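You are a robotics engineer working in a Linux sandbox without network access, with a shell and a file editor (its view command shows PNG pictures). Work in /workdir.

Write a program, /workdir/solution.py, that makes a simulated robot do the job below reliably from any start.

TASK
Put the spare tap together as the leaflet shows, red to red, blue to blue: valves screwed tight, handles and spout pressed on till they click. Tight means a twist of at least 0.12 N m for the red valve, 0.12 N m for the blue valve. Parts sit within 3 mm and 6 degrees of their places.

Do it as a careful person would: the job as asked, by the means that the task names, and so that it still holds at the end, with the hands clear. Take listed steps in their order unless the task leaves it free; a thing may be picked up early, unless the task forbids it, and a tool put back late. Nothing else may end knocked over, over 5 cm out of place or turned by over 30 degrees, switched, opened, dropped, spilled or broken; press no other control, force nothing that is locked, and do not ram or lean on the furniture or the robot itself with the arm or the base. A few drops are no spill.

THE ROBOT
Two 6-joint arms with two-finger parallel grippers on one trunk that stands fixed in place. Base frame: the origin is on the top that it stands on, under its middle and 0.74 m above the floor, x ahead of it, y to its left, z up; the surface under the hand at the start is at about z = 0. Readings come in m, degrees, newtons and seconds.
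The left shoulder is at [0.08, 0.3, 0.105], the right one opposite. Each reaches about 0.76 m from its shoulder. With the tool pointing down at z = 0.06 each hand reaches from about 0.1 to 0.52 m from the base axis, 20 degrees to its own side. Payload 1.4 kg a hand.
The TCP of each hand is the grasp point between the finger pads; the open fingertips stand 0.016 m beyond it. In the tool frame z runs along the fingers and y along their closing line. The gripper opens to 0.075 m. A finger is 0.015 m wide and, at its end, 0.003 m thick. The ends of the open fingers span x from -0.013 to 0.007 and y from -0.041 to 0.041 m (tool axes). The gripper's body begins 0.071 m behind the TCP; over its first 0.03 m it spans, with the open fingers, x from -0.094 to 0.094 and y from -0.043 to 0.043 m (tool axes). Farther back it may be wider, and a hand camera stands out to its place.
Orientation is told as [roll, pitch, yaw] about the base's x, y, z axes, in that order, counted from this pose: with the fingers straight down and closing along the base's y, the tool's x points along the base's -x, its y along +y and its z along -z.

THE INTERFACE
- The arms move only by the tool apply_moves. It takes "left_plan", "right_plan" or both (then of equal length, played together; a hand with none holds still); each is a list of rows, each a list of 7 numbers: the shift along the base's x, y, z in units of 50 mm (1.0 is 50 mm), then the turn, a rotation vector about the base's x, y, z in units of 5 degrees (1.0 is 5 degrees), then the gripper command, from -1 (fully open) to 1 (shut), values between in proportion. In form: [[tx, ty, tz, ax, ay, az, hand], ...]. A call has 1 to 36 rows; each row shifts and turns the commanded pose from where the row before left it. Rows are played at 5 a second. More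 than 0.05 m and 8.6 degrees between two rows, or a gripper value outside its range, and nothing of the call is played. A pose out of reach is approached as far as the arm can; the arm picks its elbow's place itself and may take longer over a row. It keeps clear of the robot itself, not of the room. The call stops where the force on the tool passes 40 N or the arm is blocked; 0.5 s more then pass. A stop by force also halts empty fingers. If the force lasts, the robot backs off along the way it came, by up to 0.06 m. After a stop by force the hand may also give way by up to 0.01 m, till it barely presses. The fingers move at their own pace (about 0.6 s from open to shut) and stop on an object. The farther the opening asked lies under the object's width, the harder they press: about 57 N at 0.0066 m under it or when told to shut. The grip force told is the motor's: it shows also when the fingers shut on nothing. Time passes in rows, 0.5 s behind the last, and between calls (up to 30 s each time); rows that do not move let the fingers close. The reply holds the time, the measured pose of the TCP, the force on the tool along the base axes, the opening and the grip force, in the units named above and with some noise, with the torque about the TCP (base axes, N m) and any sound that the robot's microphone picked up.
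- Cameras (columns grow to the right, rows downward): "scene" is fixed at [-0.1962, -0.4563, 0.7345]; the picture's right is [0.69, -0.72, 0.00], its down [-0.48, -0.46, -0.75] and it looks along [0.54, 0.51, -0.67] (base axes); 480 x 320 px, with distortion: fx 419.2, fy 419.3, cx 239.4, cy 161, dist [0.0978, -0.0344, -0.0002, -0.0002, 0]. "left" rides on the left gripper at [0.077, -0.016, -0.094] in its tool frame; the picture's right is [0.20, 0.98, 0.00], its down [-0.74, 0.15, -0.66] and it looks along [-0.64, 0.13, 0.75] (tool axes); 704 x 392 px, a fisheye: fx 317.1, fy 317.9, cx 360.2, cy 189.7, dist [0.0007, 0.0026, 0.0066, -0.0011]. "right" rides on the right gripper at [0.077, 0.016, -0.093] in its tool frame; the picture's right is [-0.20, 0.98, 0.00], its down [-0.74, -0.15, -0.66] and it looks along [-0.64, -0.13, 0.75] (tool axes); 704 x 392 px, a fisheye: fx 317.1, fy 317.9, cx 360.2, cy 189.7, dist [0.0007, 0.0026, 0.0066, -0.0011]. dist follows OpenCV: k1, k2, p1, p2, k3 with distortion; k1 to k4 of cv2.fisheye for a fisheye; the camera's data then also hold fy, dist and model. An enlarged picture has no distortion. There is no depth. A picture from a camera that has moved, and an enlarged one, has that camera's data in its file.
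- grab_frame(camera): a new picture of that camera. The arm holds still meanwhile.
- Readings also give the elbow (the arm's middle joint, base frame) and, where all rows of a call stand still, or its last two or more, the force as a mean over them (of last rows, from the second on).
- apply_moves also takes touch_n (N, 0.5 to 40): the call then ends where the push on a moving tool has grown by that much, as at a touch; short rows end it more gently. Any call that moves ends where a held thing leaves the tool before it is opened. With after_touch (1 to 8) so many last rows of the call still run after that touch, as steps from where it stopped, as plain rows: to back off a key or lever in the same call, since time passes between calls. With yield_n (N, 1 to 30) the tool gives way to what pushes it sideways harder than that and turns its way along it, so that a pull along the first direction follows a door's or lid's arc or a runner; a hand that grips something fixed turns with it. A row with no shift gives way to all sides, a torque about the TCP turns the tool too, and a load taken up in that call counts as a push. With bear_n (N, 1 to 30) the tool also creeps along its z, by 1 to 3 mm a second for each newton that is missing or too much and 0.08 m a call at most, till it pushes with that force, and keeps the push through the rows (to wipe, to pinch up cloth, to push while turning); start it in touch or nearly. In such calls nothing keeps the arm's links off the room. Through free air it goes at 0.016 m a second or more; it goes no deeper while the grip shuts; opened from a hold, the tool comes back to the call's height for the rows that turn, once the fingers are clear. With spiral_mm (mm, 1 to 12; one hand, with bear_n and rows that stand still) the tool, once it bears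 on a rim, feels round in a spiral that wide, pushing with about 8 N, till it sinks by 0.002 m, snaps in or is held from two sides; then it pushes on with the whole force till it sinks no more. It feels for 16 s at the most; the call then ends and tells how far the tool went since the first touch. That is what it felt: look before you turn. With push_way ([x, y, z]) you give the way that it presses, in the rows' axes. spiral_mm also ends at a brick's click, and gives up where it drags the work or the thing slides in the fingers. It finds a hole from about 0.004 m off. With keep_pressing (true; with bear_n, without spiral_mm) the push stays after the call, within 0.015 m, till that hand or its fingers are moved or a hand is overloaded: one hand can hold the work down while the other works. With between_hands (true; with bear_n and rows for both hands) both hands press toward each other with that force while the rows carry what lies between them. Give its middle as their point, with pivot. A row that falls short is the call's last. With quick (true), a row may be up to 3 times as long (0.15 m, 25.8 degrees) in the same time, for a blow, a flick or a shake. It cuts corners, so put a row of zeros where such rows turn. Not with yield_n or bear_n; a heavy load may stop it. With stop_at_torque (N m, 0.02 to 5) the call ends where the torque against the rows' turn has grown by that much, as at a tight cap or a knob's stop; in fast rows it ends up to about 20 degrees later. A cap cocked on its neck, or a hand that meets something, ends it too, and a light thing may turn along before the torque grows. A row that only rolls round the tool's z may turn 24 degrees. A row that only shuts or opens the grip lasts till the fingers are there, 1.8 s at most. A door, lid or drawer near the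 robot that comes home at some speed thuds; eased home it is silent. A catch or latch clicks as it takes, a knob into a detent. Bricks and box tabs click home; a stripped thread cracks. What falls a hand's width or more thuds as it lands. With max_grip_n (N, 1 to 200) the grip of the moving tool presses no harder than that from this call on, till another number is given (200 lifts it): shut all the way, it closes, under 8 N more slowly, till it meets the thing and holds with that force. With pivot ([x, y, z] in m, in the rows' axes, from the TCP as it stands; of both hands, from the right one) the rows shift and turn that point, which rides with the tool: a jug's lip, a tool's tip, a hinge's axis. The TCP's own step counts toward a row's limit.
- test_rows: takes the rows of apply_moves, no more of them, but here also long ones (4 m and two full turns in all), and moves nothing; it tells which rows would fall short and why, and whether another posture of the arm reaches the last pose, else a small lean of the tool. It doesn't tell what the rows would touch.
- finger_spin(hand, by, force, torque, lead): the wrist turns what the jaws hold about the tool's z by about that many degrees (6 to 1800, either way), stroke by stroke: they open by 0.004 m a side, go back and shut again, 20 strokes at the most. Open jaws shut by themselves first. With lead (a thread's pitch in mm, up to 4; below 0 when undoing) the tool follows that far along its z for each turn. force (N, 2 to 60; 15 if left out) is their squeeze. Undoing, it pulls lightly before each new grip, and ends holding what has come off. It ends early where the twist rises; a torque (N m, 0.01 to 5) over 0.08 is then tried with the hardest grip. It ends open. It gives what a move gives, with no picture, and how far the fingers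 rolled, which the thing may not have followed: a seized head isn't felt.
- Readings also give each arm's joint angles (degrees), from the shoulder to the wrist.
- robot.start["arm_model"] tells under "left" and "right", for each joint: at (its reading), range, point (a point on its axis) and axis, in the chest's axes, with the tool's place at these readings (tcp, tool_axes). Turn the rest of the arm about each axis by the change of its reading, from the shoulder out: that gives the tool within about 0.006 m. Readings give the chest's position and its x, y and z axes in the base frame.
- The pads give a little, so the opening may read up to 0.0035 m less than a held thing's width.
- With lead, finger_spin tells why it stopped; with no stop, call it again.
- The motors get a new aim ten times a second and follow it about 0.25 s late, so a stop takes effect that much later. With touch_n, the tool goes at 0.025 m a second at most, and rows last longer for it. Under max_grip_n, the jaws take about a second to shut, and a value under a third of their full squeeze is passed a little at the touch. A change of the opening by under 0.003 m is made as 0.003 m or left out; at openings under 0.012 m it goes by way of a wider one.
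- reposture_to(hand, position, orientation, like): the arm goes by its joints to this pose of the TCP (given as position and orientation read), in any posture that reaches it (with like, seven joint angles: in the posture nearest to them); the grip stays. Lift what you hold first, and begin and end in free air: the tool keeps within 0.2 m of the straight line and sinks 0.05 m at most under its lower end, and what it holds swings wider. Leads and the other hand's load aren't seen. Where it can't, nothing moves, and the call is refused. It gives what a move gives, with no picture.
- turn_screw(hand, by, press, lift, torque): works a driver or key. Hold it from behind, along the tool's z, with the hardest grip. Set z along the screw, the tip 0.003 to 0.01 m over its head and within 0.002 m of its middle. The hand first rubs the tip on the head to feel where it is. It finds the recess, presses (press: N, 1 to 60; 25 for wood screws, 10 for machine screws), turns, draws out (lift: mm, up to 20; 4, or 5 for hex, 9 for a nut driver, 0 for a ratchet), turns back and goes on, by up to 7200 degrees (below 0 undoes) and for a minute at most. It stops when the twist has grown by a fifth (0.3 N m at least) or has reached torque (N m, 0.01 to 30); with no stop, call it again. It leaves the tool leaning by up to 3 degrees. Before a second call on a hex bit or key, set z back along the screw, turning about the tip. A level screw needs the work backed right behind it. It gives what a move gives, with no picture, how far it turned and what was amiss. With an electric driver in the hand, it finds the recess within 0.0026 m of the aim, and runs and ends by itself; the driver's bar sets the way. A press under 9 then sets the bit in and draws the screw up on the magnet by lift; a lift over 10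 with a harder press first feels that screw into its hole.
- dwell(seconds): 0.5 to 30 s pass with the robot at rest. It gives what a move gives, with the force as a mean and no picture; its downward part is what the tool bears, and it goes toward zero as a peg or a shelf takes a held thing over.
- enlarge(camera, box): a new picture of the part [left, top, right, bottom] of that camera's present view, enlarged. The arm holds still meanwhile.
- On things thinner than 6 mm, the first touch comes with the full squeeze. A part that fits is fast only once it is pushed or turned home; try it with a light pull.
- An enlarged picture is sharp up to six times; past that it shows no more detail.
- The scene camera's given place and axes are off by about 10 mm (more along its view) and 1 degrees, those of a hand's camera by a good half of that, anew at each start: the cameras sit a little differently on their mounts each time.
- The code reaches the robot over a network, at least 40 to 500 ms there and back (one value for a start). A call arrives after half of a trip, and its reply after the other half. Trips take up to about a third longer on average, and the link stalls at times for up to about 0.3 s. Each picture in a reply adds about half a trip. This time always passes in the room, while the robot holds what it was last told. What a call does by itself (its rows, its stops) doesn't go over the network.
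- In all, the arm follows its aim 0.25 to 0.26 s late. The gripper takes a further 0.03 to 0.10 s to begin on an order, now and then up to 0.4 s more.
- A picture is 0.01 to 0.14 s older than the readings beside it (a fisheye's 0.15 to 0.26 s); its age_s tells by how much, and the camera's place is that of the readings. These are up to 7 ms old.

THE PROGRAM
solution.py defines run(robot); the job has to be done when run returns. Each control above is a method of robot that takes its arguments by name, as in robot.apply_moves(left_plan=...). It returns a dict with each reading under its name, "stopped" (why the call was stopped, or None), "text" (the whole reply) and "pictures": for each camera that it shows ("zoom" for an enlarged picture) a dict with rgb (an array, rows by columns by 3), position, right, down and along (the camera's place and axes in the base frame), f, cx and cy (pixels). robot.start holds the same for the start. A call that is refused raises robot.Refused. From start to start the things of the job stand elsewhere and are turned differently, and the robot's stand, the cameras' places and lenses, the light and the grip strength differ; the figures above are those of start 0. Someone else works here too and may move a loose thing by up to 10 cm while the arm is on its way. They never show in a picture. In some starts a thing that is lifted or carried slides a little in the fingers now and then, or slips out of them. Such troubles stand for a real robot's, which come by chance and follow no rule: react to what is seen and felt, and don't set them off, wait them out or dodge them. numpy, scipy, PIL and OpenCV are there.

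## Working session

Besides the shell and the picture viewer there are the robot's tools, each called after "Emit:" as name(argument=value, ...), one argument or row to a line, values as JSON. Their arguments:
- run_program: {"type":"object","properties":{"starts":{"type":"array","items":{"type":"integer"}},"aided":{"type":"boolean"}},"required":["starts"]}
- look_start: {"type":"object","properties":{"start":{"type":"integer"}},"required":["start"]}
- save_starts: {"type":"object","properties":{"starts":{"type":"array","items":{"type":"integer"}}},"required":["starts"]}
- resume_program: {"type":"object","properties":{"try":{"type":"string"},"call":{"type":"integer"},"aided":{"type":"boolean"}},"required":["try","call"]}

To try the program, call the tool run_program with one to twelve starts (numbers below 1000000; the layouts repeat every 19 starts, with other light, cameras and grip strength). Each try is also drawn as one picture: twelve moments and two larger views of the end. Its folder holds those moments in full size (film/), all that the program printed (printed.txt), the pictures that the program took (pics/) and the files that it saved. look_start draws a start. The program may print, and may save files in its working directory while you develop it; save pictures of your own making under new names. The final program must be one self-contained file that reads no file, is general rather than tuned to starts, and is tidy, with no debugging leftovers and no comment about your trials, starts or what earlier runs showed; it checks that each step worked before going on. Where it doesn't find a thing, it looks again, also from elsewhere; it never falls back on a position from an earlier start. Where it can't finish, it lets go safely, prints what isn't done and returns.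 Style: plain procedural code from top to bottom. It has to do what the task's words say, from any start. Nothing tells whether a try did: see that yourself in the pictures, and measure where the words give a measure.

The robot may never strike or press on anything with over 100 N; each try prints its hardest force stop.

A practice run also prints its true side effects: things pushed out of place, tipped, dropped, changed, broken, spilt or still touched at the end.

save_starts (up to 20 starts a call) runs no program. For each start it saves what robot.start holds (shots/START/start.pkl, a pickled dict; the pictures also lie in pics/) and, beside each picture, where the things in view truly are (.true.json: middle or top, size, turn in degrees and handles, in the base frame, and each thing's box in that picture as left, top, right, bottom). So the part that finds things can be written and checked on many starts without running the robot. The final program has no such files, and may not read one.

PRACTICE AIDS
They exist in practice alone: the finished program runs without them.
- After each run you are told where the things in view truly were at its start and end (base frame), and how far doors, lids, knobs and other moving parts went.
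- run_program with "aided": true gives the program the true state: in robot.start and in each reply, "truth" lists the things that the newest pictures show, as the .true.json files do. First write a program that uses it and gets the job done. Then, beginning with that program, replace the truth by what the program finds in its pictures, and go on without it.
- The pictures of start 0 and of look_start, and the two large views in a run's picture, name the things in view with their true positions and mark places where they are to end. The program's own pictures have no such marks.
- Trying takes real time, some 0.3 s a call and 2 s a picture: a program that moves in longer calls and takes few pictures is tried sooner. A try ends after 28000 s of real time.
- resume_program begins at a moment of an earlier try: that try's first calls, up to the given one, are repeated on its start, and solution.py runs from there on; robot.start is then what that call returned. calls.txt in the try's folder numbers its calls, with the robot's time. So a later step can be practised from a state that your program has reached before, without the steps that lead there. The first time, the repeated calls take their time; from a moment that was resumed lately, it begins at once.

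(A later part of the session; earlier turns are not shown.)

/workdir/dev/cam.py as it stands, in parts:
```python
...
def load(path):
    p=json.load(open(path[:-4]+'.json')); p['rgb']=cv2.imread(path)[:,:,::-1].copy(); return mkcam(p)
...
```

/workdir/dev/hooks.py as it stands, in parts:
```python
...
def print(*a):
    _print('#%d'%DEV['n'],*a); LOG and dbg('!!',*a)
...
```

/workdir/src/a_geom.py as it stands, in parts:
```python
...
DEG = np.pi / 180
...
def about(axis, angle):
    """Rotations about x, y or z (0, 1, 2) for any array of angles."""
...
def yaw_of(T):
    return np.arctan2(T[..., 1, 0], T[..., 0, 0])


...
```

```bash
cd /workdir && cat dev/build.sh dev/hooks.py dev/exp6.py dev/exp7.py dev/env.py dev/util.py dev/sheet.py
```

```text
#!/bin/bash
# build.sh exp.py [state.pkl]
cd /workdir; cat src/*.py $1 dev/hooks.py > solution.py
if [ -n "$2" ]; then python3 -c "
import base64,zlib,sys
print('BLOB=',repr(base64.b64encode(zlib.compress(open('$2','rb').read())).decode()))" >> solution.py; fi
python3 -c "import solution"
# ---- development hooks
import pickle,time,os
np.set_printoptions(precision=2,suppress=True,linewidth=200)
SC=np.array([1e3]*3+[1/DEG]*3); DEV={'n':0,'k':0,'cams':[],'t':0,'states':{}}
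_call=call
def call(job,control,**a):
    DEV['job']=job
    r=_call(job,control,**a); DEV['n']+=1; DEV['t']=r.get('time',DEV['t']); DEV['last']=r
    if r.get('truth'): DEV['truth']=r['truth']
    if control not in('grab_frame','enlarge'):
        txt=' '.join(l for l in r['text'].split('\n') if not l.startswith(('left_','right_','chest','time','left joints allow','right joints allow'))).replace('; the commanded pose is now the measured one','')
        if txt.strip() or 'bear_n' in a:
            h=a.get('hand') or ('left' if 'left_plan' in a else 'right')
            dbg('   #%d %s %s F %s gap %s | %s'%(DEV['n'],h,{k:v for k,v in a.items() if not k.endswith('_plan') and k!='push_way'},r.get(h+'_wrist_force'),r.get(h+'_finger_gap'),txt[:400]))
    return r
LOG=open('log.txt','w') if __name__!='solution' else None
_print=print
def dbg(*a):
    _print(*a,file=LOG,flush=True) if LOG else _print(*a)
def print(*a):
    _print('#%d'%DEV['n'],*a); LOG and dbg('!!',*a)
np.set_printoptions(legacy='1.25')
def model_name(m):
    return next((n for n in('TAP','VALVE','SHROUD','HANDLE','SPOUT','HOLDER') if globals()[n] is m),'other').lower()
def show(cam,model,T,quality,T0,axes):
    im=cam['rgb'][:,:,::-1].copy(); n=model_name(model)
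    im=np.clip(im*(110/max(np.median(im),40))**.6,0,255).astype(np.uint8)
    X,D=edges_in(cam,model,T,4)
    for u in project(cam,apply(T,X)): cv2.circle(im,(int(round(u[0])),int(round(u[1]))),0,(0,255,0),-1)
    DEV['k']+=1; cv2.imwrite('d%03d_%03d_%s.jpg'%(DEV['k'],DEV['n'],n),im,[cv2.IMWRITE_JPEG_QUALITY,93])
    dbg('   d%03d fit %s q=%.2f n=%d moved'%(DEV['k'],n,quality if np.ndim(quality)==0 else -1,len(X)),(untwist(inv(axes)@T@inv(T0)@axes)*SC).round(1))
    DEV['cams'].append(dict(name=n,k=DEV['k'],T=T,T0=T0,axes=axes,q=quality,cam={k:cam[k] for k in('rgb','f','c','fisheye','dist','hand','q','slack','gap','T','tool','cast','screen') if k in cam}))
def mark(job,tag,**extra):
    """saves the state so that resume_program can go on from here"""
    dbg('== mark',tag,'call',DEV['n'],'t',DEV['t'])
    pickle.dump(({k:v for k,v in job.items() if k!='robot'},extra,DEV['n']),open('state_%s.pkl'%tag,'wb'))
def restore(robot,blob):
    import base64,zlib
    job,extra,n=pickle.loads(zlib.decompress(base64.b64decode(blob))); job['robot']=robot; DEV['n']=n; note_readings(job,robot.start); DEV['job']=job
    return job,extra
def dev_save():
    job=DEV['job']; pickle.dump(({k:v for k,v in job.items() if k!='robot'},DEV['cams'][-150:]),open('dev.pkl','wb'))
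_run=run
def run(robot):
    try: _run(robot)
    finally: dev_save()


def run(robot):
    if 'BLOB' in globals():
        job,x=restore(robot,BLOB)
    else:
        job=new_job(robot); survey(job); job['done']=[]
        dbg({k:(T[:3,3]*1e3).round() for k,T in job['parts'].items()})
    for name in ORDER:
        if name not in job['done']:
            mark(job,name.replace(' ','_'))
            if not fit_part(job,name): print('NOT DONE',name); break
            job['done'].append(name)
    for h in HANDS: make_way(job,h)
    print('DONE',job['done'])


def run(robot):
    job=new_job(robot); survey(job); job['done']=[]
    dbg({k:(T[:3,3]*1e3).round() for k,T in job['parts'].items()})
    mark(job,'spout')
    print(fit_part(job,'spout'))
    for h in HANDS: make_way(job,h)
import glob
for f in sorted(glob.glob('/workdir/src/*.py'))+['/workdir/dev/util.py']: exec(compile(open(f).read(),f,'exec'))
import pickle,glob,sys,time,json
sys.path.insert(0,'/workdir/dev')
from sheet import sheet
np.set_printoptions(precision=2,suppress=True,linewidth=200)
def show(*a): pass
dbg=print
SC=np.array([1e3]*3+[1/DEG]*3)
def draw(cam,items,scale=1,gain=1,mask=False):
    im=cam['rgb'][:,:,::-1].astype(float)*gain
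    if mask: im[cam['hidden']]=im[cam['hidden']]*.6+[60,0,0]
    im=cv2.resize(np.clip(im,0,255).astype(np.uint8),None,fx=scale,fy=scale,interpolation=cv2.INTER_CUBIC)
    for model,T in items:
        X,D=edges_in(cam,model,T,3)
        for u in (project(cam,apply(T,X))+.5)*scale-.5: cv2.circle(im,(int(round(u[0])),int(round(u[1]))),0 if scale<3 else 1,(0,255,0),-1)
    return im
def read_tool(r,h): return frame(r[h+'_position'],Rotation.from_euler('xyz',r[h+'_orientation'],degrees=True).as_matrix()@DOWN)
def views(path):
    out=[]; hist={h:[] for h in HANDS}
    for n,k,r in pickle.load(open(path+'/log.pkl','rb')):
        if 'left_position' in r:
            R=r
            for h in HANDS: hist[h].append(inverse(h,read_tool(r,h)))
        if n in('grab_frame','enlarge') and k['camera']!='scene':
            h=k['camera']; c=prepare(camera_of(list(r['pictures'].values())[0])); c.update(hand=h,tool=read_tool(R,h),gap=R[h+'_finger_gap'],hist=list(hist[h]),truth=r.get('truth')); out.append(c)
    return out
def refine(data,fn,G,spread,sigmas=(3,2,1.5,1,1,1),px=3):
    G=dict(G); G0=dict(G); keys=list(spread); groups=[]
    for d in data:
        if not any(d['g'] is g for g in groups): groups.append(d['g'])
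    N=len(keys)+6*len(groups)
    for sigma in sigmas:
      for it in range(2):
        H=np.zeros((N,N)); b=np.zeros(N); q=[]
        for d in data:
            c=d['c']; T=d['g']['T']; o=len(keys)+6*[g is d['g'] for g in groups].index(True)
            eye=apply(inv(T),c['T'][:3,3]); step=px*d.get('k',1)*norm(eye)/c['f'][0]; m=fn(G)
            X,D=outline(m,eye,step); ok=shows(c,project(c,apply(T,X)))&in_sight(m,X,eye)
            uv,n=with_normals(c,T,X[ok],D[ok]); e,w=nearest_edges(c,uv,n,sigma*d.get('k',1)); q.append(w.mean())
            J=np.zeros((len(uv),N))
            for i,k in enumerate(keys):
                X2,_=outline(fn({**G,k:G[k]+1e-4}),eye,step)
                if len(X2)==len(X): J[:,i]=((project(c,apply(T,X2[ok]))-uv)*n).sum(1)/1e-4
            J[:,o:o+6]=(((project(c,apply(T@NUDGES,X[ok]))-uv)*n).sum(-1)/1e-5).T
            w=w*d.get('w',1)/(sigma*d.get('k',1))**2; H+=J.T@(J*w[:,None]); b+=J.T@(w*e)
        P=1/np.r_[[spread[k] for k in keys],np.concatenate([g['spread'] for g in groups])]**2
        x0=np.r_[[G[k]-G0[k] for k in keys],np.concatenate([untwist(inv(g['T0'])@g['T']) for g in groups])]
        x=np.linalg.solve(H+np.diag(P),b-P*x0)
        for i,k in enumerate(keys): G[k]+=x[i]
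        for j,g in enumerate(groups): g['T']=g['T']@twist(x[len(keys)+6*j:][:6])
    sd=np.sqrt(np.diag(np.linalg.inv(H+np.diag(P))))
    print('quality',np.round(np.mean(q),2),'dict('+', '.join(f'{k}={G[k]:.2f}' for k in G)+')'); print('unsure',{k:round(float(sd[i]),2) for i,k in enumerate(keys) if sd[i]>.25})
    return G
SURVEYS={int(d.split('start')[1]):d for d in sorted(glob.glob('/workdir/runs/008_*')+glob.glob('/workdir/runs/009_*')+glob.glob('/workdir/runs/010_*'))}
def truths(path):
    out=[]
    for n,k,r in pickle.load(open(path+'/log.pkl','rb')):
        for t in r.get('truth') or []:
            if not any(o['name']==t['name'] and norm(np.subtract(o['centre'],t['centre']))<.01 for o in out): out.append(t)
    return out
def offline(path,n=8):
    L=pickle.load(open(path+'/log.pkl','rb')); st=L[0][2]
    job={'arms':{h:dict(hand=h,errors=USUAL_ERRORS.copy(),sightings=[],mount=inv(read_tool(st,h))@camera_of(st['pictures'][h])['T']) for h in HANDS}}
    cams=views(path)[:n]
    for c in cams:
        c['q']=c['hist'][-1]; c['slack']=np.clip((c['hist'][-1]-c['hist'][-2])/(.3*DEG),-1,1)
    for h in HANDS:
        a=job['arms'][h]; a['mount']=camera_mount(h,[{**c,'T':a['mount']} for c in cams if c['hand']==h])
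    for c in cams: aim_camera(job,c)
    return job,cams
def survey(s):
    job,cams,tr=pickle.load(open(f'/workdir/v/survey{s}.pkl','rb'))
    for c in cams: aim_camera(job,prepare(c))
    return job,cams,tr
def crop(im,uv,r,size):
    M=np.array([[size/2/r,0,size/2-uv[0]*size/2/r],[0,size/2/r,size/2-uv[1]*size/2/r]])
    return cv2.warpAffine(im,M,(size,size),flags=cv2.INTER_CUBIC)
def fits_of(run):
    job,fits=pickle.load(open(f'/workdir/runs/{run}/dev.pkl','rb'))
    for f in fits:
        c=f['cam']; prepare(c,c['cast']); c['hidden']=c['blind']|hand_mask(c,c['tool'],c['gap']); f['run']=run
    return job,fits
import sys,cv2,numpy as np
def sheet(ims,out,cols=2,w=None,labels=None):
    H=max(i.shape[0] for i in ims);W=max(i.shape[1] for i in ims)
    t=[]
    for k,i in enumerate(ims):
        c=np.zeros((H,W,3),np.uint8); c[:i.shape[0],:i.shape[1]]=i if i.ndim==3 else i[...,None]
        if w: c=cv2.resize(c,(w,int(H*w/W)),interpolation=cv2.INTER_AREA if w<W else cv2.INTER_CUBIC)
        if labels: cv2.putText(c,str(labels[k]),(4,16),0,0.5,(0,160,160),2)
        t.append(c)
    while len(t)%cols: t.append(np.zeros_like(t[0]))
    cv2.imwrite(out,np.vstack([np.hstack(t[i:i+cols]) for i in range(0,len(t),cols)]))
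if __name__=='__main__':
    out,cols,w=sys.argv[1],int(sys.argv[2]),int(sys.argv[3]); f=sys.argv[4:]
    sheet([cv2.imread(x) for x in f],out,cols,w or None,[x.split('/')[-1][:-4] for x in f])
```

```bash
cd /workdir && dev/build.sh dev/exp7.py && echo ok
```

```text
ok
```

Emit:
run_program(
  starts=[7,8,2],
  aided=true,
)

```text
start 7: the program ran to its end; ended at 413 s after 273 calls; force stops 0; side effects: mixer holder was pushed out of place; picture: runs/019_start7/film.png
truly, at the start (base frame, m): valve shroud middle [0.154, 0.21, 0.014], turned -95.0 degrees; valve shroud middle [0.222, 0.313, 0.014], turned 171.0 degrees; red valve middle [0.229, -0.169, 0.013], turned -93.0 degrees; red cross handle middle [0.564, 0.314, 0.014], turned 150.0 degrees; blue valve middle [0.209, -0.047, 0.011], turned 172.0 degrees; blue cross handle middle [0.383, -0.042, 0.014], turned 135.0 degrees; swan spout middle [0.368, -0.153, 0.089], turned -97.0 degrees; valve holder middle [0.415, -0.23, 0.014], turned -93.0 degrees; filter spout middle [0.387, 0.448, 0.085], turned -30.0 degrees; spout holder middle [0.36, 0.48, 0.013], turned -90.0 degrees; hose connector middle [0.32, 0.48, 0.036], turned -90.0 degrees; flow knob middle [0.23, 0.48, 0.011], turned -90.0 degrees; filter housing middle [0.425, 0.585, 0.051], turned -90.0 degrees; filter housing middle [0.33, 0.585, 0.051], turned -90.0 degrees; tap leaflet middle [0.583, -0.019, 0.133], turned -92.0 degrees; filter housing middle [0.235, 0.585, 0.051], turned -90.0 degrees
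truly, at the end (base frame, m): valve shroud middle [0.154, 0.21, 0.014], turned -95.0 degrees; valve shroud middle [0.222, 0.313, 0.014], turned 171.0 degrees; red valve middle [0.229, -0.169, 0.013], turned -93.0 degrees; red cross handle middle [0.564, 0.314, 0.014], turned 150.0 degrees; blue valve middle [0.209, -0.047, 0.011], turned 172.0 degrees; blue cross handle middle [0.383, -0.042, 0.014], turned 135.0 degrees; swan spout middle [0.398, -0.124, 0.101], turned -129.0 degrees; filter spout middle [0.387, 0.448, 0.085], turned -30.0 degrees; hose connector middle [0.32, 0.48, 0.036], turned -90.0 degrees; flow knob middle [0.23, 0.48, 0.011], turned -90.0 degrees; filter housing middle [0.235, 0.585, 0.051], turned -90.0 degrees; filter housing middle [0.33, 0.585, 0.051], turned -90.0 degrees; spout holder middle [0.36, 0.48, 0.013], turned -90.0 degrees; filter housing middle [0.425, 0.585, 0.051], turned -90.0 degrees; valve holder middle [0.351, -0.158, 0.034], turned -180.0 degrees
#37 spout: the tap can't be made out
#80 spout: the spout is nowhere to be seen
#112 spout: the spout is nowhere to be seen
#144 spout: the spout is nowhere to be seen
#176 spout: the spout is nowhere to be seen
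#208 spout: the spout is nowhere to be seen
#240 spout: the spout is nowhere to be seen
#272 spout: the spout is nowhere to be seen
#272 False

start 8: the program ran to its end; ended at 564 s after 296 calls; force stops 0; side effects: mixer holder was pushed out of place; picture: runs/019_start8/film.png
truly, at the start (base frame, m): valve shroud middle [0.396, -0.043, 0.014], turned 158.0 degrees; valve shroud middle [0.397, 0.107, 0.014], turned 74.0 degrees; red valve middle [0.367, -0.193, 0.013], turned -130.0 degrees; red cross handle middle [0.112, 0.112, 0.014], turned 128.0 degrees; blue valve middle [0.435, -0.228, 0.013], turned 168.0 degrees; blue cross handle middle [0.206, -0.002, 0.014], turned -107.0 degrees; swan spout middle [0.263, -0.351, 0.089], turned -80.0 degrees; filter spout middle [0.387, 0.348, 0.085], turned -30.0 degrees; valve holder middle [0.331, -0.41, 0.014], turned -76.0 degrees; hose connector middle [0.32, 0.38, 0.036], turned -90.0 degrees; spout holder middle [0.36, 0.38, 0.013], turned -90.0 degrees; flow knob middle [0.23, 0.38, 0.011], turned -90.0 degrees; tap leaflet middle [0.6, -0.105, 0.133], turned -88.0 degrees; filter housing middle [0.425, 0.485, 0.051], turned -90.0 degrees; filter housing middle [0.33, 0.485, 0.051], turned -90.0 degrees; filter housing middle [0.235, 0.485, 0.051], turned -90.0 degrees
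truly, at the end (base frame, m): valve shroud middle [0.396, -0.043, 0.014], turned 158.0 degrees; valve shroud middle [0.397, 0.107, 0.014], turned 74.0 degrees; red valve middle [0.367, -0.193, 0.013], turned -130.0 degrees; red cross handle middle [0.112, 0.112, 0.014], turned 128.0 degrees; blue valve middle [0.435, -0.228, 0.013], turned 168.0 degrees; blue cross handle middle [0.206, -0.002, 0.014], turned -107.0 degrees; swan spout middle [0.256, -0.307, 0.025], turned -144.0 degrees; filter housing middle [0.235, 0.485, 0.051], turned -90.0 degrees; filter spout middle [0.387, 0.348, 0.085], turned -30.0 degrees; filter housing middle [0.33, 0.485, 0.051], turned -90.0 degrees; hose connector middle [0.32, 0.38, 0.036], turned -90.0 degrees; flow knob middle [0.23, 0.38, 0.011], turned -90.0 degrees; valve holder middle [0.36, -0.355, 0.014], turned 118.0 degrees; spout holder middle [0.36, 0.38, 0.013], turned -90.0 degrees; filter housing middle [0.425, 0.485, 0.051], turned -90.0 degrees
#60 spout: the tap can't be made out
#73 spout: the left arm didn't get where it should
#120 spout: the spout is nowhere to be seen
#158 spout: the spout is nowhere to be seen
#193 spout: the spout isn't where it was
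#242 spout: the spout is nowhere to be seen
#263 spout: the left arm didn't get where it should
#295 spout: the spout is nowhere to be seen
#295 False

start 2: the program ran to its end; ended at 153 s after 81 calls; force stops 0; side effects: none; picture: runs/019_start2/film.png
truly, at the start (base frame, m): valve shroud middle [0.375, 0.337, 0.014], turned -39.0 degrees; valve shroud middle [0.325, 0.504, 0.014], turned 102.0 degrees; red valve middle [0.414, 0.195, 0.013], turned 89.0 degrees; red cross handle middle [0.415, 0.526, 0.014], turned 137.0 degrees; blue valve middle [0.224, 0.302, 0.011], turned 145.0 degrees; blue cross handle middle [0.109, 0.44, 0.014], turned -137.0 degrees; swan spout middle [0.267, 0.066, 0.089], turned -82.0 degrees; flow knob middle [0.23, 0.78, 0.011], turned -90.0 degrees; hose connector middle [0.32, 0.78, 0.036], turned -90.0 degrees; filter spout middle [0.387, 0.748, 0.085], turned -30.0 degrees; valve holder middle [0.333, 0.005, 0.014], turned -78.0 degrees; spout holder middle [0.36, 0.78, 0.013], turned -90.0 degrees; filter housing middle [0.235, 0.885, 0.051], turned -90.0 degrees; filter housing middle [0.33, 0.885, 0.051], turned -90.0 degrees; filter housing middle [0.425, 0.885, 0.051], turned -90.0 degrees
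truly, at the end (base frame, m): valve shroud middle [0.375, 0.337, 0.014], turned -39.0 degrees; valve shroud middle [0.325, 0.504, 0.014], turned 102.0 degrees; red valve middle [0.414, 0.195, 0.013], turned 89.0 degrees; red cross handle middle [0.415, 0.526, 0.014], turned 137.0 degrees; blue valve middle [0.224, 0.302, 0.011], turned 145.0 degrees; blue cross handle middle [0.109, 0.44, 0.014], turned -137.0 degrees; swan spout middle [0.242, 0.281, 0.145], turned -91.0 degrees
#80 True
```

```bash
cd /workdir && cat runs/019_start2/log.txt | cut -c1-260; echo; head -50 runs/019_start7/log.txt | cut -c1-260
```

```text
   #1 left {} F [-0.4, 0.1, -0.9] gap 0.0751 | left hand out of reach, approached as far as the arm can: row 3 (row 3: joint 4 at its end (1 is at the shoulder); short by 0.022 m and 6.0 degrees)
{'spout': array([325.,  77.,  30.]), 'red valve': array([421., 169.,  15.]), 'blue valve': array([220., 275.,  15.]), 'red handle': array([417., 529.,   0.]), 'blue handle': array([114., 441.,   0.]), 'red shroud': array([379., 340.,   0.]), 'blue shroud': arr
== mark spout call 16 t 19.1
   d001 fit tap q=0.72 n=153 moved [ 2.1  0.7  2.1 -0.1 -0.6 -0.1]
   d002 fit spout q=0.70 n=159 moved [-1.4  1.1 -3.4 -1.1 -0.5 -0.2]
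   d003 fit spout q=0.66 n=373 moved [ 0.6 -0.5  0.7  0.8 -0.1  0.1]
   d004 fit valve q=0.68 n=114 moved [ 5.  -1.1 -2.5  0.7 -0.4 31.2]
spout {'opening': 0.046, 'width': 0.018, 'cost': 0.07777777777777778, 'seats': True, 'score': 1.4222222222222223, 'hand': 'left', 'to_seat': False} [ 0.34  0.   -0.94] [0.33 0.08 0.03]
   d005 fit spout q=0.60 n=234 moved [-0.2 -0.3 -0.1 -0.5  0.3 -0. ]
   d006 fit spout q=0.65 n=280 moved [ 0.2 -0.1  0.1  0.  -0.   0.2]
   d007 fit spout q=0.60 n=274 moved [ 0.   1.1  0.   0.2  0.3 -0.3]
   d008 fit spout q=0.56 n=239 moved [ 0.4 -0.5 -0.1 -0.1  0.1  0. ]
gap 0.017 0.018 [1.4 1.  1.7]
   d009 fit tap q=0.70 n=211 moved [-1.  -0.2 -0.4 -0.3  0.5 -0.1]
   d010 fit spout q=0.66 n=155 moved [ 1.8 -1.4 -0.8  0.8  0.4  0.7]
   d011 fit spout q=0.61 n=424 moved [ 0.5  0.8 -0.4  0.2  0.3  0.1]
   d012 fit valve q=0.67 n=106 moved [ 5.4  0.5  0.5 -1.3 -1.8 30.7]
spout {'opening': 0.046, 'width': 0.018, 'cost': 0.45, 'seats': True, 'score': 1.4517609835444325, 'hand': 'left', 'to_seat': True} [ 0.5   0.   -0.87] [0.3  0.28 0.08]
   d013 fit spout q=0.64 n=175 moved [ 0.1  0.3  1.   0.1 -0.2 -0.2]
   d014 fit spout q=0.70 n=196 moved [-0.3  0.2 -0.  -0.4  0.7  0.1]
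   d015 fit spout q=0.66 n=225 moved [-0.1  0.8  1.1 -0.1 -0.2 -0.2]
   d016 fit spout q=0.71 n=153 moved [ 0.3  0.1  0.1 -0.1  0.3 -0. ]
gap 0.017 0.018 [-1.4 -0.9  0.2]
   d017 fit spout q=0.67 n=112 moved [-1.   0.5  0.4 -0.6 -0.7  0.1]
   d018 fit spout q=0.66 n=81 moved [-0.1  0.1 -0.8 -0.8 -0.1 -0.1]
   d019 fit tap q=0.63 n=382 moved [ 0.7  0.1  1.6 -0.2  0.4 -0.3]
   d020 fit spout q=0.53 n=151 moved [-2.1  0.7 -4.  -0.5  1.4 -1.7]
   d021 fit spout q=0.59 n=89 moved [ 2.4 -0.4  0.6  0.5  4.2 -2.3]
miss [-3.44 -2.82  5.72 -5.16  2.6  -4.  ]
   d022 fit tap q=0.70 n=344 moved [-0.8  0.9 -0.5  1.5  0.3  0.2]
   d023 fit spout q=0.60 n=140 moved [-0.3  0.2  0.9  0.2  0.3 -0.2]
   d024 fit spout q=0.60 n=85 moved [-0.  -0.8  0.4  1.3  0.4  0.8]
miss [-0.99 -2.39  2.36  1.67  1.5   0.34]
   d025 fit tap q=0.67 n=348 moved [-0.4 -0.3 -0.1  0.9  0.  -0.3]
   d026 fit spout q=0.61 n=125 moved [ 0.  -0.9 -0.1  0.4  0.5  0.2]
   d027 fit spout q=0.59 n=85 moved [-0.1  0.8 -0.  -0.6 -0.3 -0.3]
miss [ 0.06 -1.21 -0.91 -0.67 -0.31  0.31]
   d028 fit tap q=0.69 n=345 moved [-0.3  0.5 -0.2  1.   0.  -0.1]
   d029 fit spout q=0.58 n=124 moved [ 0.2 -0.8  0.1  0.7  0.3  0.3]
   d030 fit spout q=0.58 n=86 moved [-0.   0.8 -0.2 -0.8 -0.3 -0.3]
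miss [ 0.63  0.17 -0.08  0.12 -0.09 -0.14]
== mark lined_spout call 70 t 111.6
   #71 left {'bear_n': 4} F [-0.4, -0.6, 3.4] gap 0.017 | 
   at [-0.41 -2.08  3.98 -0.44  0.49 -0.2 ]
   at [-0.41 -2.08  3.98 -0.44  0.49 -0.2 ]
   #72 left {'bear_n': 14} F [-1.3, -4.3, 9.9] gap 0.017 | 
   #73 left {'bear_n': 20} F [-4.2, -11.4, 16.4] gap 0.017 | heard: snap
   at [-0.97 -3.56  1.   -2.31  1.26 -0.54]
== mark on_spout call 75 t 127.3
   d031 fit tap q=0.72 n=320 moved [-6.8 -0.1  1.9  0.7  1.7 -0.7]
   d032 fit tap q=0.72 n=316 moved [-1.7 -0.5  1.   0.2  1.4 -0.1]
   d033 fit spout q=0.65 n=158 moved [ 0.1 -1.1 -0.6 -0.4  0.3 -1.8]
   d034 fit spout q=0.70 n=381 moved [-1.1 -1.1  0.5 -0.1  0.4  0.4]
seat spout [-1.1  -2.15 -0.13 -0.5   0.7  -1.37]
!! True

{'spout': array([ 410., -151.,   27.]), 'blue valve': array([205., -75.,  15.]), 'red valve': array([ 221., -133.,   15.]), 'blue handle': array([371., -34.,   0.]), 'red handle': array([544., 321.,   0.]), 'red shroud': array([138., 213.,  -0.]), 'blue shroud
== mark spout call 16 t 17.2
   d001 fit tap q=0.68 n=393 moved [-0.6  3.   2.6  0.4  1.1 -0.2]
   d002 fit spout q=0.58 n=153 moved [-0.8 -2.   0.4 -1.3  0.2 -1.9]
   d003 fit spout q=0.60 n=372 moved [ 0.2  1.6 -0.2  1.   0.1  0.9]
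spout {'opening': 0.046, 'width': 0.018, 'cost': 0.07777777777777778, 'seats': True, 'score': 1.9222222222222223, 'hand': 'right', 'to_seat': True} [ 0.34  0.   -0.94] [ 0.28 -0.01  0.08]
   d004 fit spout q=0.63 n=221 moved [-1.4  2.2  0.1 -0.2 -0.2 -0. ]
   d005 fit spout q=0.63 n=271 moved [-0.3  0.1  0.5  0.2  0.1  0.1]
   d006 fit spout q=0.57 n=248 moved [ 1.2 -0.8 -0.3 -0.  -0.2  0.3]
   d007 fit spout q=0.57 n=279 moved [-0.2  0.   0.3  0.1  0.1  0. ]
gap 0.0172 0.018 [-1.  -1.  -0.3]
   d008 fit spout q=0.57 n=187 moved [ 0.9 -0.8  0.3  1.   1.6 -0.6]
   d009 fit spout q=0.55 n=176 moved [ 0.2  0.8 -0.2 -0.6  0.3 -0. ]
   d010 fit tap q=0.40 n=372 moved [-0.8 -0.7  2.   0.2  0.6 -1.7]
!! spout: the tap can't be made out
   d011 fit spout q=0.67 n=189 moved [ 0.4 -0.8 -0.2  0.5  2.5 -1.2]
   d012 fit spout q=0.66 n=171 moved [ 0.1  0.6  0.3 -0.3 -0.1  0. ]
   #43 right {'bear_n': 2} F [-0.4, -0.4, -0.2] gap 0.017 | 
   at [ 0.43 -1.28 30.2  -0.01 -0.2  -0.2 ]
   #44 right {'bear_n': 4, 'spiral_mm': 6} F [2.0, -1.0, 2.0] gap 0.0172 | the right tool went since the first touch: [0.0035, 0.0009, -0.0076] stopped in row 10 (right hand): it sank and bears again, or is held from two sides
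put down [-0.17 -2.97 22.59  1.04 -1.93 -0.66]
   d013 fit tap q=0.65 n=425 moved [ 1.1 -0.  -1.5 -0.1  0.1 -0.1]
   d014 fit spout q=0.35 n=160 moved [-16.8 -19.    6.9  -2.2   4.1   0.2]
   d015 fit spout q=0.24 n=404 moved [-0.2 -1.5  0.2 -0.4  0.4  0.9]
   d016 fit spout q=0.36 n=160 moved [-16.8 -18.9   6.9  -2.1   3.9   0.4]
   d017 fit spout q=0.25 n=405 moved [-0.5  0.   1.7 -0.5  0.9  0.6]
   d018 fit tap q=0.61 n=306 moved [-0.7  1.4  0.2 -0.1  0.3 -0.1]
   d019 fit spout q=0.27 n=153 moved [-22.    3.2  -1.2  -1.1   3.9  -0.3]
   d020 fit spout q=0.29 n=157 moved [-20.7   3.    2.7   1.5   4.2   6.8]
   d021 fit tap q=0.61 n=299 moved [ 0.2  1.  -0.3 -0.2  0.4 -0.1]
   d022 fit spout q=0.25 n=158 moved [-17.9   7.7   7.9  -3.3   4.9   8.6]
   d023 fit spout q=0.25 n=160 moved [-18.3   4.7   9.   -3.5   4.2   9.3]
!! spout: the spout is nowhere to be seen
   d024 fit tap q=0.59 n=302 moved [-0.3  0.8 -0.4 -0.3  0.4 -0.1]
   d025 fit spout q=0.26 n=159 moved [-18.1   5.3   7.8  -3.8   4.8   9. ]
   d026 fit spout q=0.29 n=153 moved [-20.2   5.4   2.6   1.4   4.5  11. ]
   d027 fit tap q=0.62 n=296 moved [-0.4  1.4 -0.5 -0.   0.4  0. ]
   d028 fit spout q=0.19 n=153 moved [-9.1 10.8  5.9 -0.1  2.   3.7]
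   d029 fit spout q=0.20 n=159 moved [-8.6  5.8  5.9 -4.3  0.4  6.7]
   d030 fit tap q=0.62 n=296 moved [ 0.4 -0.  -0.7 -0.1  0.2 -0.1]
   d031 fit spout q=0.20 n=153 moved [-10.6  13.3   4.3   0.5   4.7   5.2]
   d032 fit spout q=0.20 n=153 moved [-10.7  13.5   4.2   0.5   4.8   5.2]
!! spout: the spout is nowhere to be seen
   d033 fit tap q=0.61 n=299 moved [-0.2  0.7  0.2  0.   0.2 -0.1]
   d034 fit spout q=0.27 n=153 moved [-19.4  -0.9   3.4   0.3   3.1   2.5]
   d035 fit spout q=0.27 n=153 moved [-20.8   1.9   0.4   0.2   3.    2.8]
   d036 fit tap q=0.62 n=301 moved [-0.4  0.6 -0.4 -0.1  0.4 -0.1]
   d037 fit spout q=0.26 n=160 moved [-17.5   2.6   9.2  -2.3   4.   10.1]
   d038 fit spout q=0.20 n=154 moved [-7.9 10.9  7.  -2.8  2.  -0.5]
   d039 fit tap q=0.62 n=302 moved [ 0.3  1.  -0.2  0.1  0.2 -0.2]
```

View /workdir/runs/019_start7/film.png

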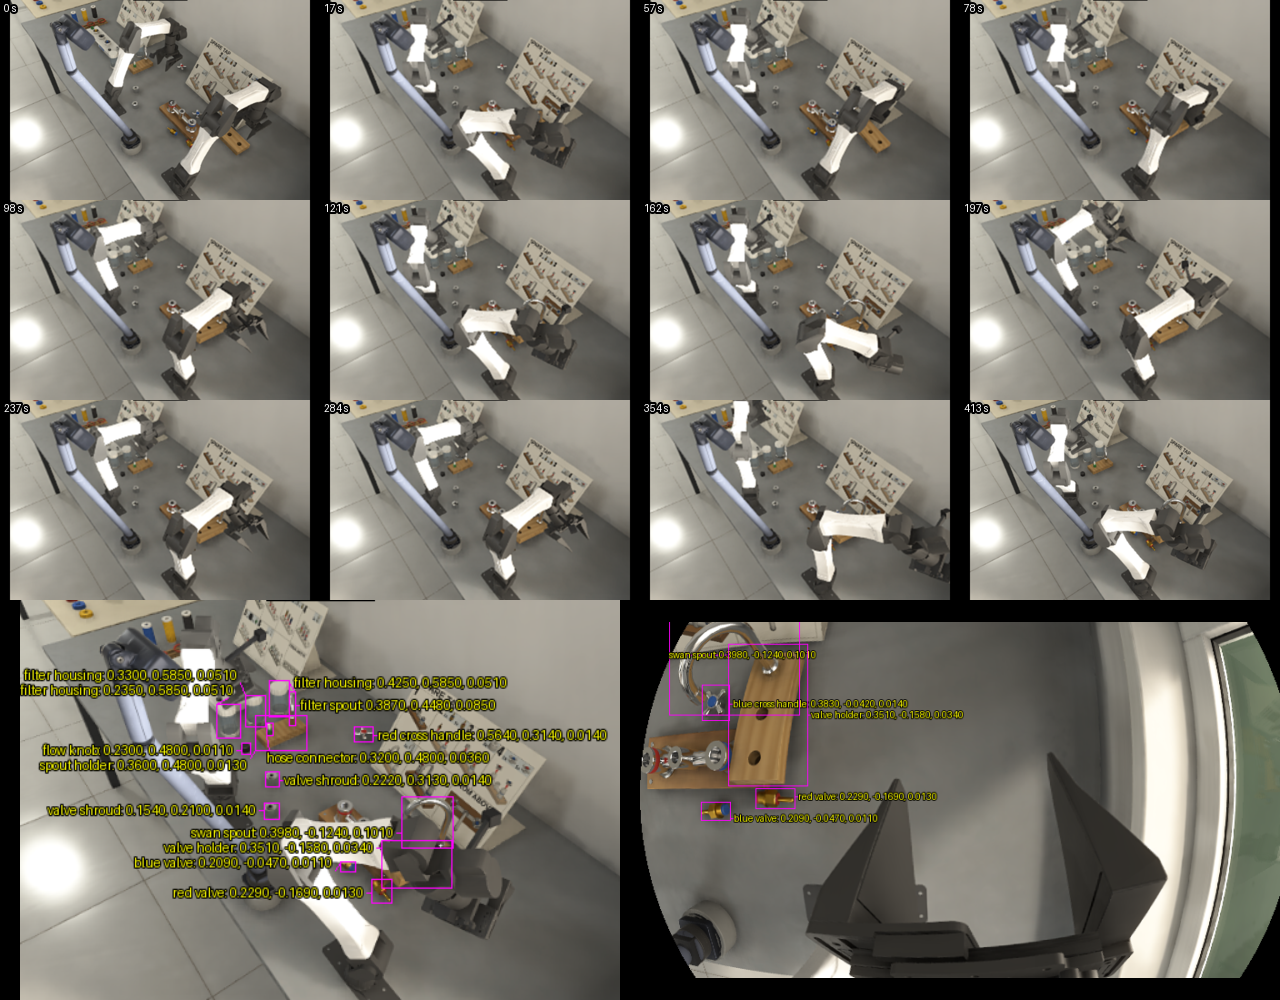

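```bash
cd /workdir && ls runs/019_start7/pics | head -40; sed -n 1,45p runs/019_start8/log.txt | cut -c1-220; cat runs/019_start7/calls.txt | sed -n 22,40p | cut -c1-250
```

```text
000_left.json
000_left.png
000_right.json
000_right.png
000_scene.json
000_scene.png
003_left.json
003_left.png
004_right.json
004_right.png
008_left.json
008_left.png
009_right.json
009_right.png
011_left.json
011_left.png
012_right.json
012_right.png
014_left.json
014_left.png
015_right.json
015_right.png
018_left.json
018_left.png
019_right.json
019_right.png
022_right.json
022_right.png
023_zoom.json
023_zoom.png
027_right.json
027_right.png
028_zoom.json
028_zoom.png
034_right.json
034_right.png
035_zoom.json
035_zoom.png
041_right.json
041_right.png
{'spout': array([ 314., -345.,   27.]), 'red valve': array([ 389., -171.,   15.]), 'blue valve': array([ 473., -248.,   15.]), 'blue handle': array([210.,  -3.,   0.]), 'red handle': array([117., 111.,   0.]), 'red shrou
== mark spout call 16 t 17.8
   d001 fit tap q=0.73 n=164 moved [-0.7  0.3 -0.5  0.5  0.5  0.1]
   d002 fit spout q=0.61 n=156 moved [ 1.2  0.4 -0.1 -0.9  0.6 -1.1]
   d003 fit spout q=0.60 n=422 moved [ 0.2  0.2  1.6  0.6  0.1 -0.1]
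spout {'opening': 0.046, 'width': 0.018, 'cost': 0.12323340196099458, 'seats': True, 'score': 1.6288241340493628, 'hand': 'right', 'to_seat': True} [ 0.34  0.   -0.94] [ 0.29 -0.12  0.08]
   d004 fit spout q=0.61 n=243 moved [-1.1 -0.6 -1.7 -0.2  0.1  0. ]
   d005 fit spout q=0.66 n=302 moved [-0.3  0.   1.1  0.2 -0.   0.2]
   d006 fit spout q=0.65 n=274 moved [ 0.7  1.2 -0.6 -0.2  0.  -0.4]
   d007 fit spout q=0.65 n=230 moved [-0.5 -0.   0.3  0.3 -0.4 -0. ]
gap 0.0169 0.018 [-0.6  0.6  0.4]
   d008 fit spout q=0.63 n=209 moved [ 0.5 -2.   0.8  2.3  4.1 -2.5]
   d009 fit spout q=0.63 n=155 moved [-0.3  1.  -0.8 -1.4 -0.6  0. ]
   d010 fit tap q=0.46 n=321 moved [ 0.7 -0.4  1.  -0.1  0.7 -0.2]
   d011 fit spout q=0.70 n=196 moved [-0.6  0.2  0.2 -0.1 -0.1  0.3]
   d012 fit spout q=0.70 n=153 moved [ 0.   0.5 -0.1 -0.4 -0.1 -0.1]
miss [ 1.58 -0.82  9.05 -0.11  0.05  0.25]
   d013 fit tap q=0.46 n=325 moved [ 0.1 -0.8  0.1 -0.3  0.6 -0.2]
   d014 fit spout q=0.70 n=196 moved [ 0.  -0.5  0.1  0.4  0.1  0. ]
   d015 fit spout q=0.71 n=153 moved [-0.2  0.5 -0.1 -0.4  0.  -0. ]
miss [ 0.39 -1.84  2.09 -0.73 -0.06  0.2 ]
   d016 fit tap q=0.46 n=310 moved [ 0.5 -2.4 -0.1 -0.5  0.3 -0.3]
   d017 fit spout q=0.70 n=196 moved [ 0.1 -0.5  0.2  0.4 -0.  -0. ]
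   d018 fit spout q=0.70 n=153 moved [-0.1  0.5 -0.2 -0.5  0.  -0. ]
miss [ 0.47 -2.66  1.01 -0.61  0.13  0.08]
   d019 fit tap q=0.48 n=326 moved [ 0.5 -3.4 -0.4 -1.   0.2 -0.1]
   d020 fit spout q=0.69 n=197 moved [ 0.1 -0.5  0.2  0.5  0.   0. ]
   d021 fit spout q=0.69 n=153 moved [-0.1  0.5 -0.2 -0.4  0.  -0.1]
miss [ 0.36 -2.26  0.97 -1.2   0.21 -0.08]
   d022 fit tap q=0.44 n=312 moved [ 0.3 -2.9 -1.2 -0.4  0.3  0. ]
!! spout: the tap can't be made out
   d023 fit spout q=0.61 n=196 moved [ 0.5 -0.4  0.3  0.4  0.5 -0.8]
   d024 fit spout q=0.61 n=155 moved [-0.6  0.5 -0.2 -0.4  0.1  0.3]
   #67 right {'bear_n': 2} F [1.2, -1.1, -0.2] gap 0.0169 | 
   at [-0.09 -0.91 20.32 -0.3   0.03  0.27]
   #68 right {'bear_n': 4, 'spiral_mm': 6} F [-1.9, -1.2, 3.0] gap 0.0169 | the right tool went since the first touch: [-0.0061, 0.0061, -0.0001]
put down [ 6.7  -6.01 19.74 -0.55  0.16  0.23]
!! spout: the left arm didn't get where it should
   d025 fit spout q=0.06 n=165 moved [  7.2  -3.1   2.9   0.    0.1 -10.2]
   d026 fit tap q=0.64 n=319 moved [-0.9  1.1 -2.2 -0.1  0.8  0.1]
   d027 fit spout q=0.23 n=160 moved [ 2.3 -2.9 -4.2 -0.8  2.4 -1.1]
   d028 fit tap q=0.63 n=548 moved [-1.2  0.6  0.4 -0.1  0.2  0.1]
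   d029 fit spout q=0.27 n=157 moved [ 2.7 -2.6 -2.1 -0.4  0.7  4.1]
   d030 fit spout q=0.42 n=86 moved [ 7.7 11.5 -4.8 -1.2  1.1 -2.5]
   d031 fit spout q=0.32 n=208 moved [-0.1  1.2 -4.2  1.2 -0.9  0.1]
22 45.0 s grab_frame
23 45.4 s enlarge
24 47.1 s apply_moves
25 48.3 s apply_moves
26 49.5 s apply_moves
27 50.6 s apply_moves
28 50.7 s grab_frame
29 51.1 s enlarge
30 52.9 s apply_moves
31 54.0 s apply_moves
32 55.2 s apply_moves
33 56.8 s apply_moves
34 56.8 s grab_frame
35 57.2 s enlarge
36 60.0 s apply_moves
37 60.1 s grab_frame
38 64.1 s apply_moves
39 64.2 s grab_frame
40 64.5 s enlarge
```

```bash
cd /workdir && python3 dev/sheet.py v/a.jpg 2 640 runs/019_start7/d00[2468]*.jpg runs/019_start7/d01[01]*.jpg
```

```text
(no output)
```

View /workdir/v/a.jpg

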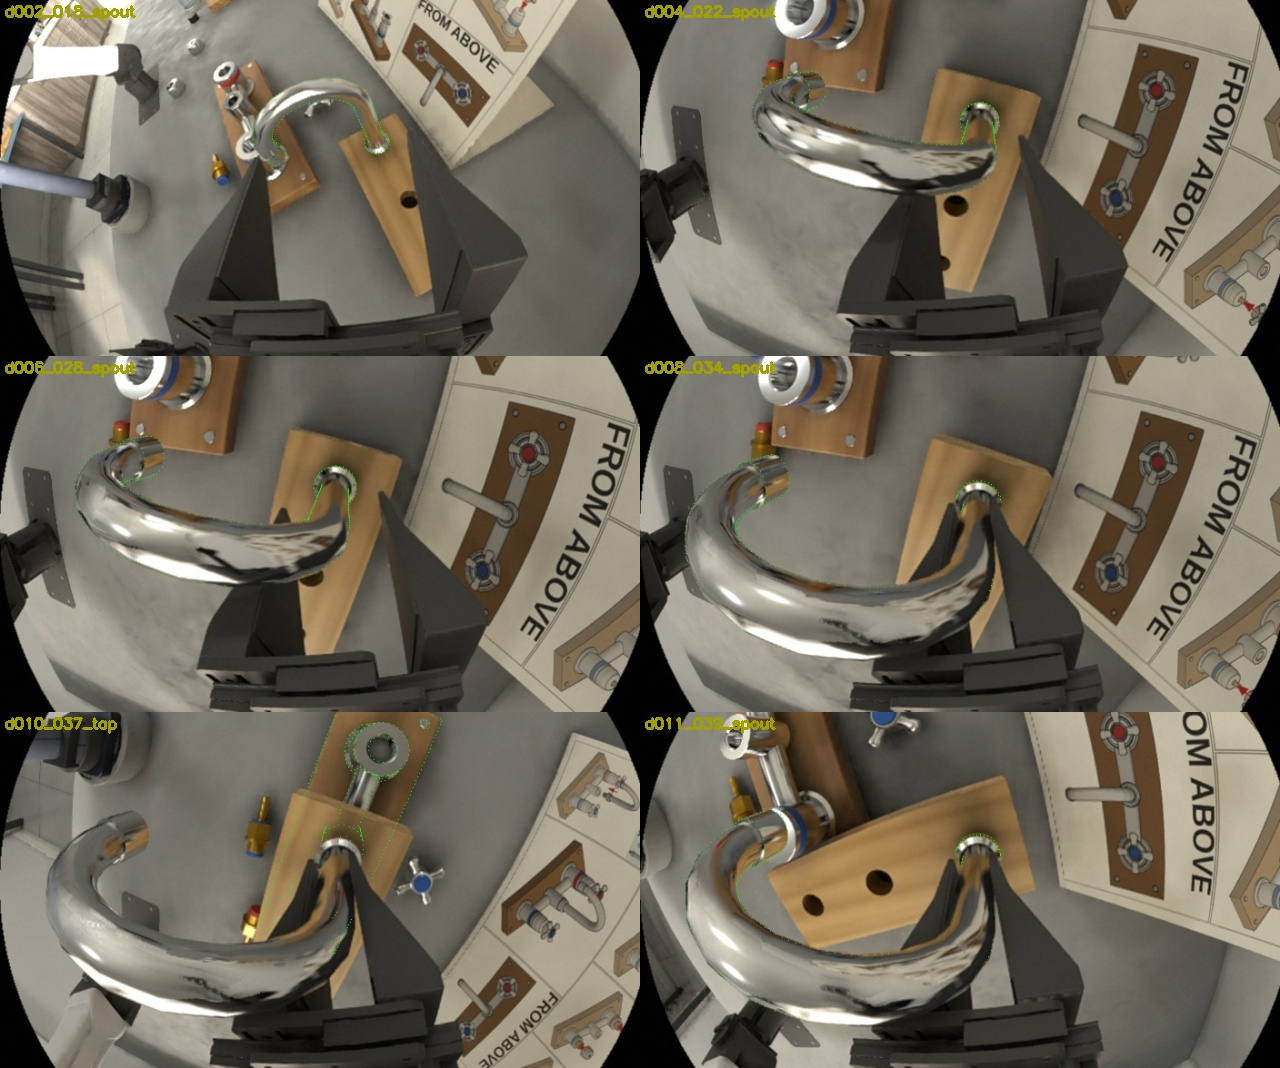

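```bash
cd /workdir && cat > dev/t28.py <<'E'
exec(open('/workdir/dev/env.py').read())
for run in ('019_start2','019_start7','019_start8'):
    job,fits=pickle.load(open(f'/workdir/runs/{run}/dev.pkl','rb'))
    print(run)
    for f in fits:
        if f['name']=='spout' and f['k']<24:
            T=f['T']; R=about(2,-yaw_of(T))@T[:3,:3]
            print(f['k'],'q%.2f'%f['q'],(T[:3,3]*1e3).round(1),'yaw %.1f'%(yaw_of(T)/DEG),'lean toward outlet, sideways',(R[:2,2]/DEG).round(1))
E
python3 dev/t28.py; ls runs/019_start2/pics | tr '\n' ' '
```

```text
019_start2
2 q0.70 [325.7  77.   26.8] yaw -171.5 lean toward outlet, sideways [1.8 1. ]
3 q0.66 [325.   76.5  27.4] yaw -171.4 lean toward outlet, sideways [1.8 0.2]
5 q0.60 [325.5  77.5  27.5] yaw -171.4 lean toward outlet, sideways [2.1 0.8]
6 q0.65 [325.2  77.6  27.6] yaw -171.2 lean toward outlet, sideways [2.1 0.7]
7 q0.60 [325.7  76.1  27.8] yaw -171.5 lean toward outlet, sideways [2.3 0.5]
8 q0.56 [325.3  76.7  27.7] yaw -171.5 lean toward outlet, sideways [2.4 0.6]
10 q0.66 [324.8  77.7  27.3] yaw 159.3 lean toward outlet, sideways [2.2 0.9]
11 q0.61 [324.3  76.9  27.1] yaw 159.4 lean toward outlet, sideways [2.6 0.7]
13 q0.64 [323.8  76.6  27.9] yaw 159.3 lean toward outlet, sideways [2.4 0.6]
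14 q0.70 [324.9  76.5  28.4] yaw 159.3 lean toward outlet, sideways [3.1 0.9]
15 q0.66 [324.4  75.7  29.3] yaw 159.1 lean toward outlet, sideways [2.9 1. ]
16 q0.71 [324.4  75.6  29.7] yaw 159.1 lean toward outlet, sideways [3.2 1.1]
17 q0.67 [325.1  74.7  56.5] yaw 159.2 lean toward outlet, sideways [2.4 0.6]
18 q0.66 [324.8  75.   55.7] yaw 159.1 lean toward outlet, sideways [1.7 0.8]
20 q0.53 [299.4 286.1 114.4] yaw 178.7 lean toward outlet, sideways [0.4 1. ]
21 q0.59 [299.7 286.6 115.1] yaw 176.3 lean toward outlet, sideways [2.2 4.9]
23 q0.60 [296.5 284.4 109.9] yaw -179.8 lean toward outlet, sideways [ 0.  -0.4]
019_start7
2 q0.58 [ 411.1 -149.1   27.9] yaw 172.6 lean toward outlet, sideways [2.3 1. ]
3 q0.60 [ 410.8 -151.2   27.7] yaw 173.5 lean toward outlet, sideways [ 2.3 -0. ]
4 q0.63 [ 411.7 -153.3   27.7] yaw 173.5 lean toward outlet, sideways [2.2 0.2]
5 q0.63 [ 412.1 -153.6   28.2] yaw 173.6 lean toward outlet, sideways [ 2.2 -0.1]
6 q0.57 [ 410.9 -152.4   27.7] yaw 173.9 lean toward outlet, sideways [ 2.1 -0. ]
7 q0.57 [ 411.2 -152.6   28.1] yaw 174.0 lean toward outlet, sideways [ 2.2 -0.2]
8 q0.57 [ 415.1 -154.    54.3] yaw 173.7 lean toward outlet, sideways [2.9 1.3]
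9 q0.55 [ 415.3 -153.8   54.2] yaw 173.7 lean toward outlet, sideways [2.2 1.2]
11 q0.67 [ 410.8 -150.7   64.8] yaw 143.1 lean toward outlet, sideways [1.6 3.4]
12 q0.66 [ 411.1 -151.    65.1] yaw 143.1 lean toward outlet, sideways [1.4 3.1]
14 q0.35 [ 441.2 -147.6   39.2] yaw 144.1 lean toward outlet, sideways [6.1 3.1]
15 q0.24 [ 443.3 -145.8   39.9] yaw 145.0 lean toward outlet, sideways [6.5 3.5]
16 q0.36 [ 441.  -147.4   39. ] yaw 144.2 lean toward outlet, sideways [5.9 3.1]
17 q0.25 [ 442.7 -147.5   41.5] yaw 144.8 lean toward outlet, sideways [6.8 3.5]
19 q0.27 [ 254.  -177.1   31.2] yaw -0.0 lean toward outlet, sideways [-1.   0.7]
20 q0.29 [ 254.9 -179.3   35.3] yaw 7.2 lean toward outlet, sideways [-0.8 -1.6]
22 q0.25 [ 256.9 -181.7   41.6] yaw 8.7 lean toward outlet, sideways [0.2 3.2]
23 q0.25 [ 257.6 -185.3   42.2] yaw 9.5 lean toward outlet, sideways [-0.4  3.5]
019_start8
2 q0.61 [ 313.9 -344.8   27.4] yaw -170.3 lean toward outlet, sideways [1.8 0.6]
3 q0.60 [ 313.9 -345.8   29. ] yaw -170.4 lean toward outlet, sideways [ 1.9 -0. ]
4 q0.61 [ 315.  -344.7   27.4] yaw -170.4 lean toward outlet, sideways [1.9 0.1]
5 q0.66 [ 315.2 -344.8   28.6] yaw -170.1 lean toward outlet, sideways [ 1.9 -0.1]
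6 q0.65 [ 314.8 -346.2   28. ] yaw -170.5 lean toward outlet, sideways [2.  0.1]
7 q0.65 [ 314.9 -346.5   28. ] yaw -170.5 lean toward outlet, sideways [ 1.6 -0.2]
8 q0.63 [ 316.8 -346.2   54.9] yaw -172.7 lean toward outlet, sideways [3.7 3.7]
9 q0.63 [ 316.7 -346.5   54.2] yaw -172.6 lean toward outlet, sideways [2.4 2.9]
11 q0.70 [ 292.7 -121.1  118.6] yaw 179.6 lean toward outlet, sideways [-0.1  0.2]
12 q0.70 [ 292.9 -121.2  118.5] yaw 179.5 lean toward outlet, sideways [-0.5  0. ]
14 q0.70 [ 293.6 -120.4  110.9] yaw 179.5 lean toward outlet, sideways [-0.1  0.5]
15 q0.71 [ 293.7 -120.2  110.8] yaw 179.5 lean toward outlet, sideways [-0.5  0.5]
17 q0.70 [ 294.  -120.3  109.6] yaw 179.4 lean toward outlet, sideways [0.3 0.2]
18 q0.70 [ 294.  -120.2  109.4] yaw 179.3 lean toward outlet, sideways [-0.1  0.1]
20 q0.69 [ 294.4 -121.   109.2] yaw 179.4 lean toward outlet, sideways [0.5 0.3]
21 q0.69 [ 294.4 -120.9  109.1] yaw 179.3 lean toward outlet, sideways [0.1 0.3]
23 q0.61 [ 316.7 -346.7   61.7] yaw 168.8 lean toward outlet, sideways [1.7 0.6]
000_left.json 000_left.png 000_right.json 000_right.png 000_scene.json 000_scene.png 003_left.json 003_left.png 004_right.json 004_right.png 008_left.json 008_left.png 009_right.json 009_right.png 011_left.json 011_left.png 012_right.json 012_right.png 015_left.json 015_left.png 016_right.json 016_right.png 018_left.json 018_left.png 019_right.json 019_right.png 022_left.json 022_left.png 023_zoom.json 023_zoom.png 027_left.json 027_left.png 028_zoom.json 028_zoom.png 031_left.json 031_left.png 032_zoom.json 032_zoom.png 043_left.json 043_left.png 044_zoom.json 044_zoom.png 049_left.json 049_left.png 050_zoom.json 050_zoom.png 056_left.json 056_left.png 057_zoom.json 057_zoom.png 063_left.json 063_left.png 064_zoom.json 064_zoom.png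 067_left.json 067_left.png 068_zoom.json 068_zoom.png 073_left.json 073_left.png 074_zoom.json 074_zoom.png 080_left.json 080_left.png 081_zoom.json 081_zoom.png 083_left.json 083_left.png 084_zoom.json 084_zoom.png 097_right.json 097_right.png 098_zoom.json 098_zoom.png 
```

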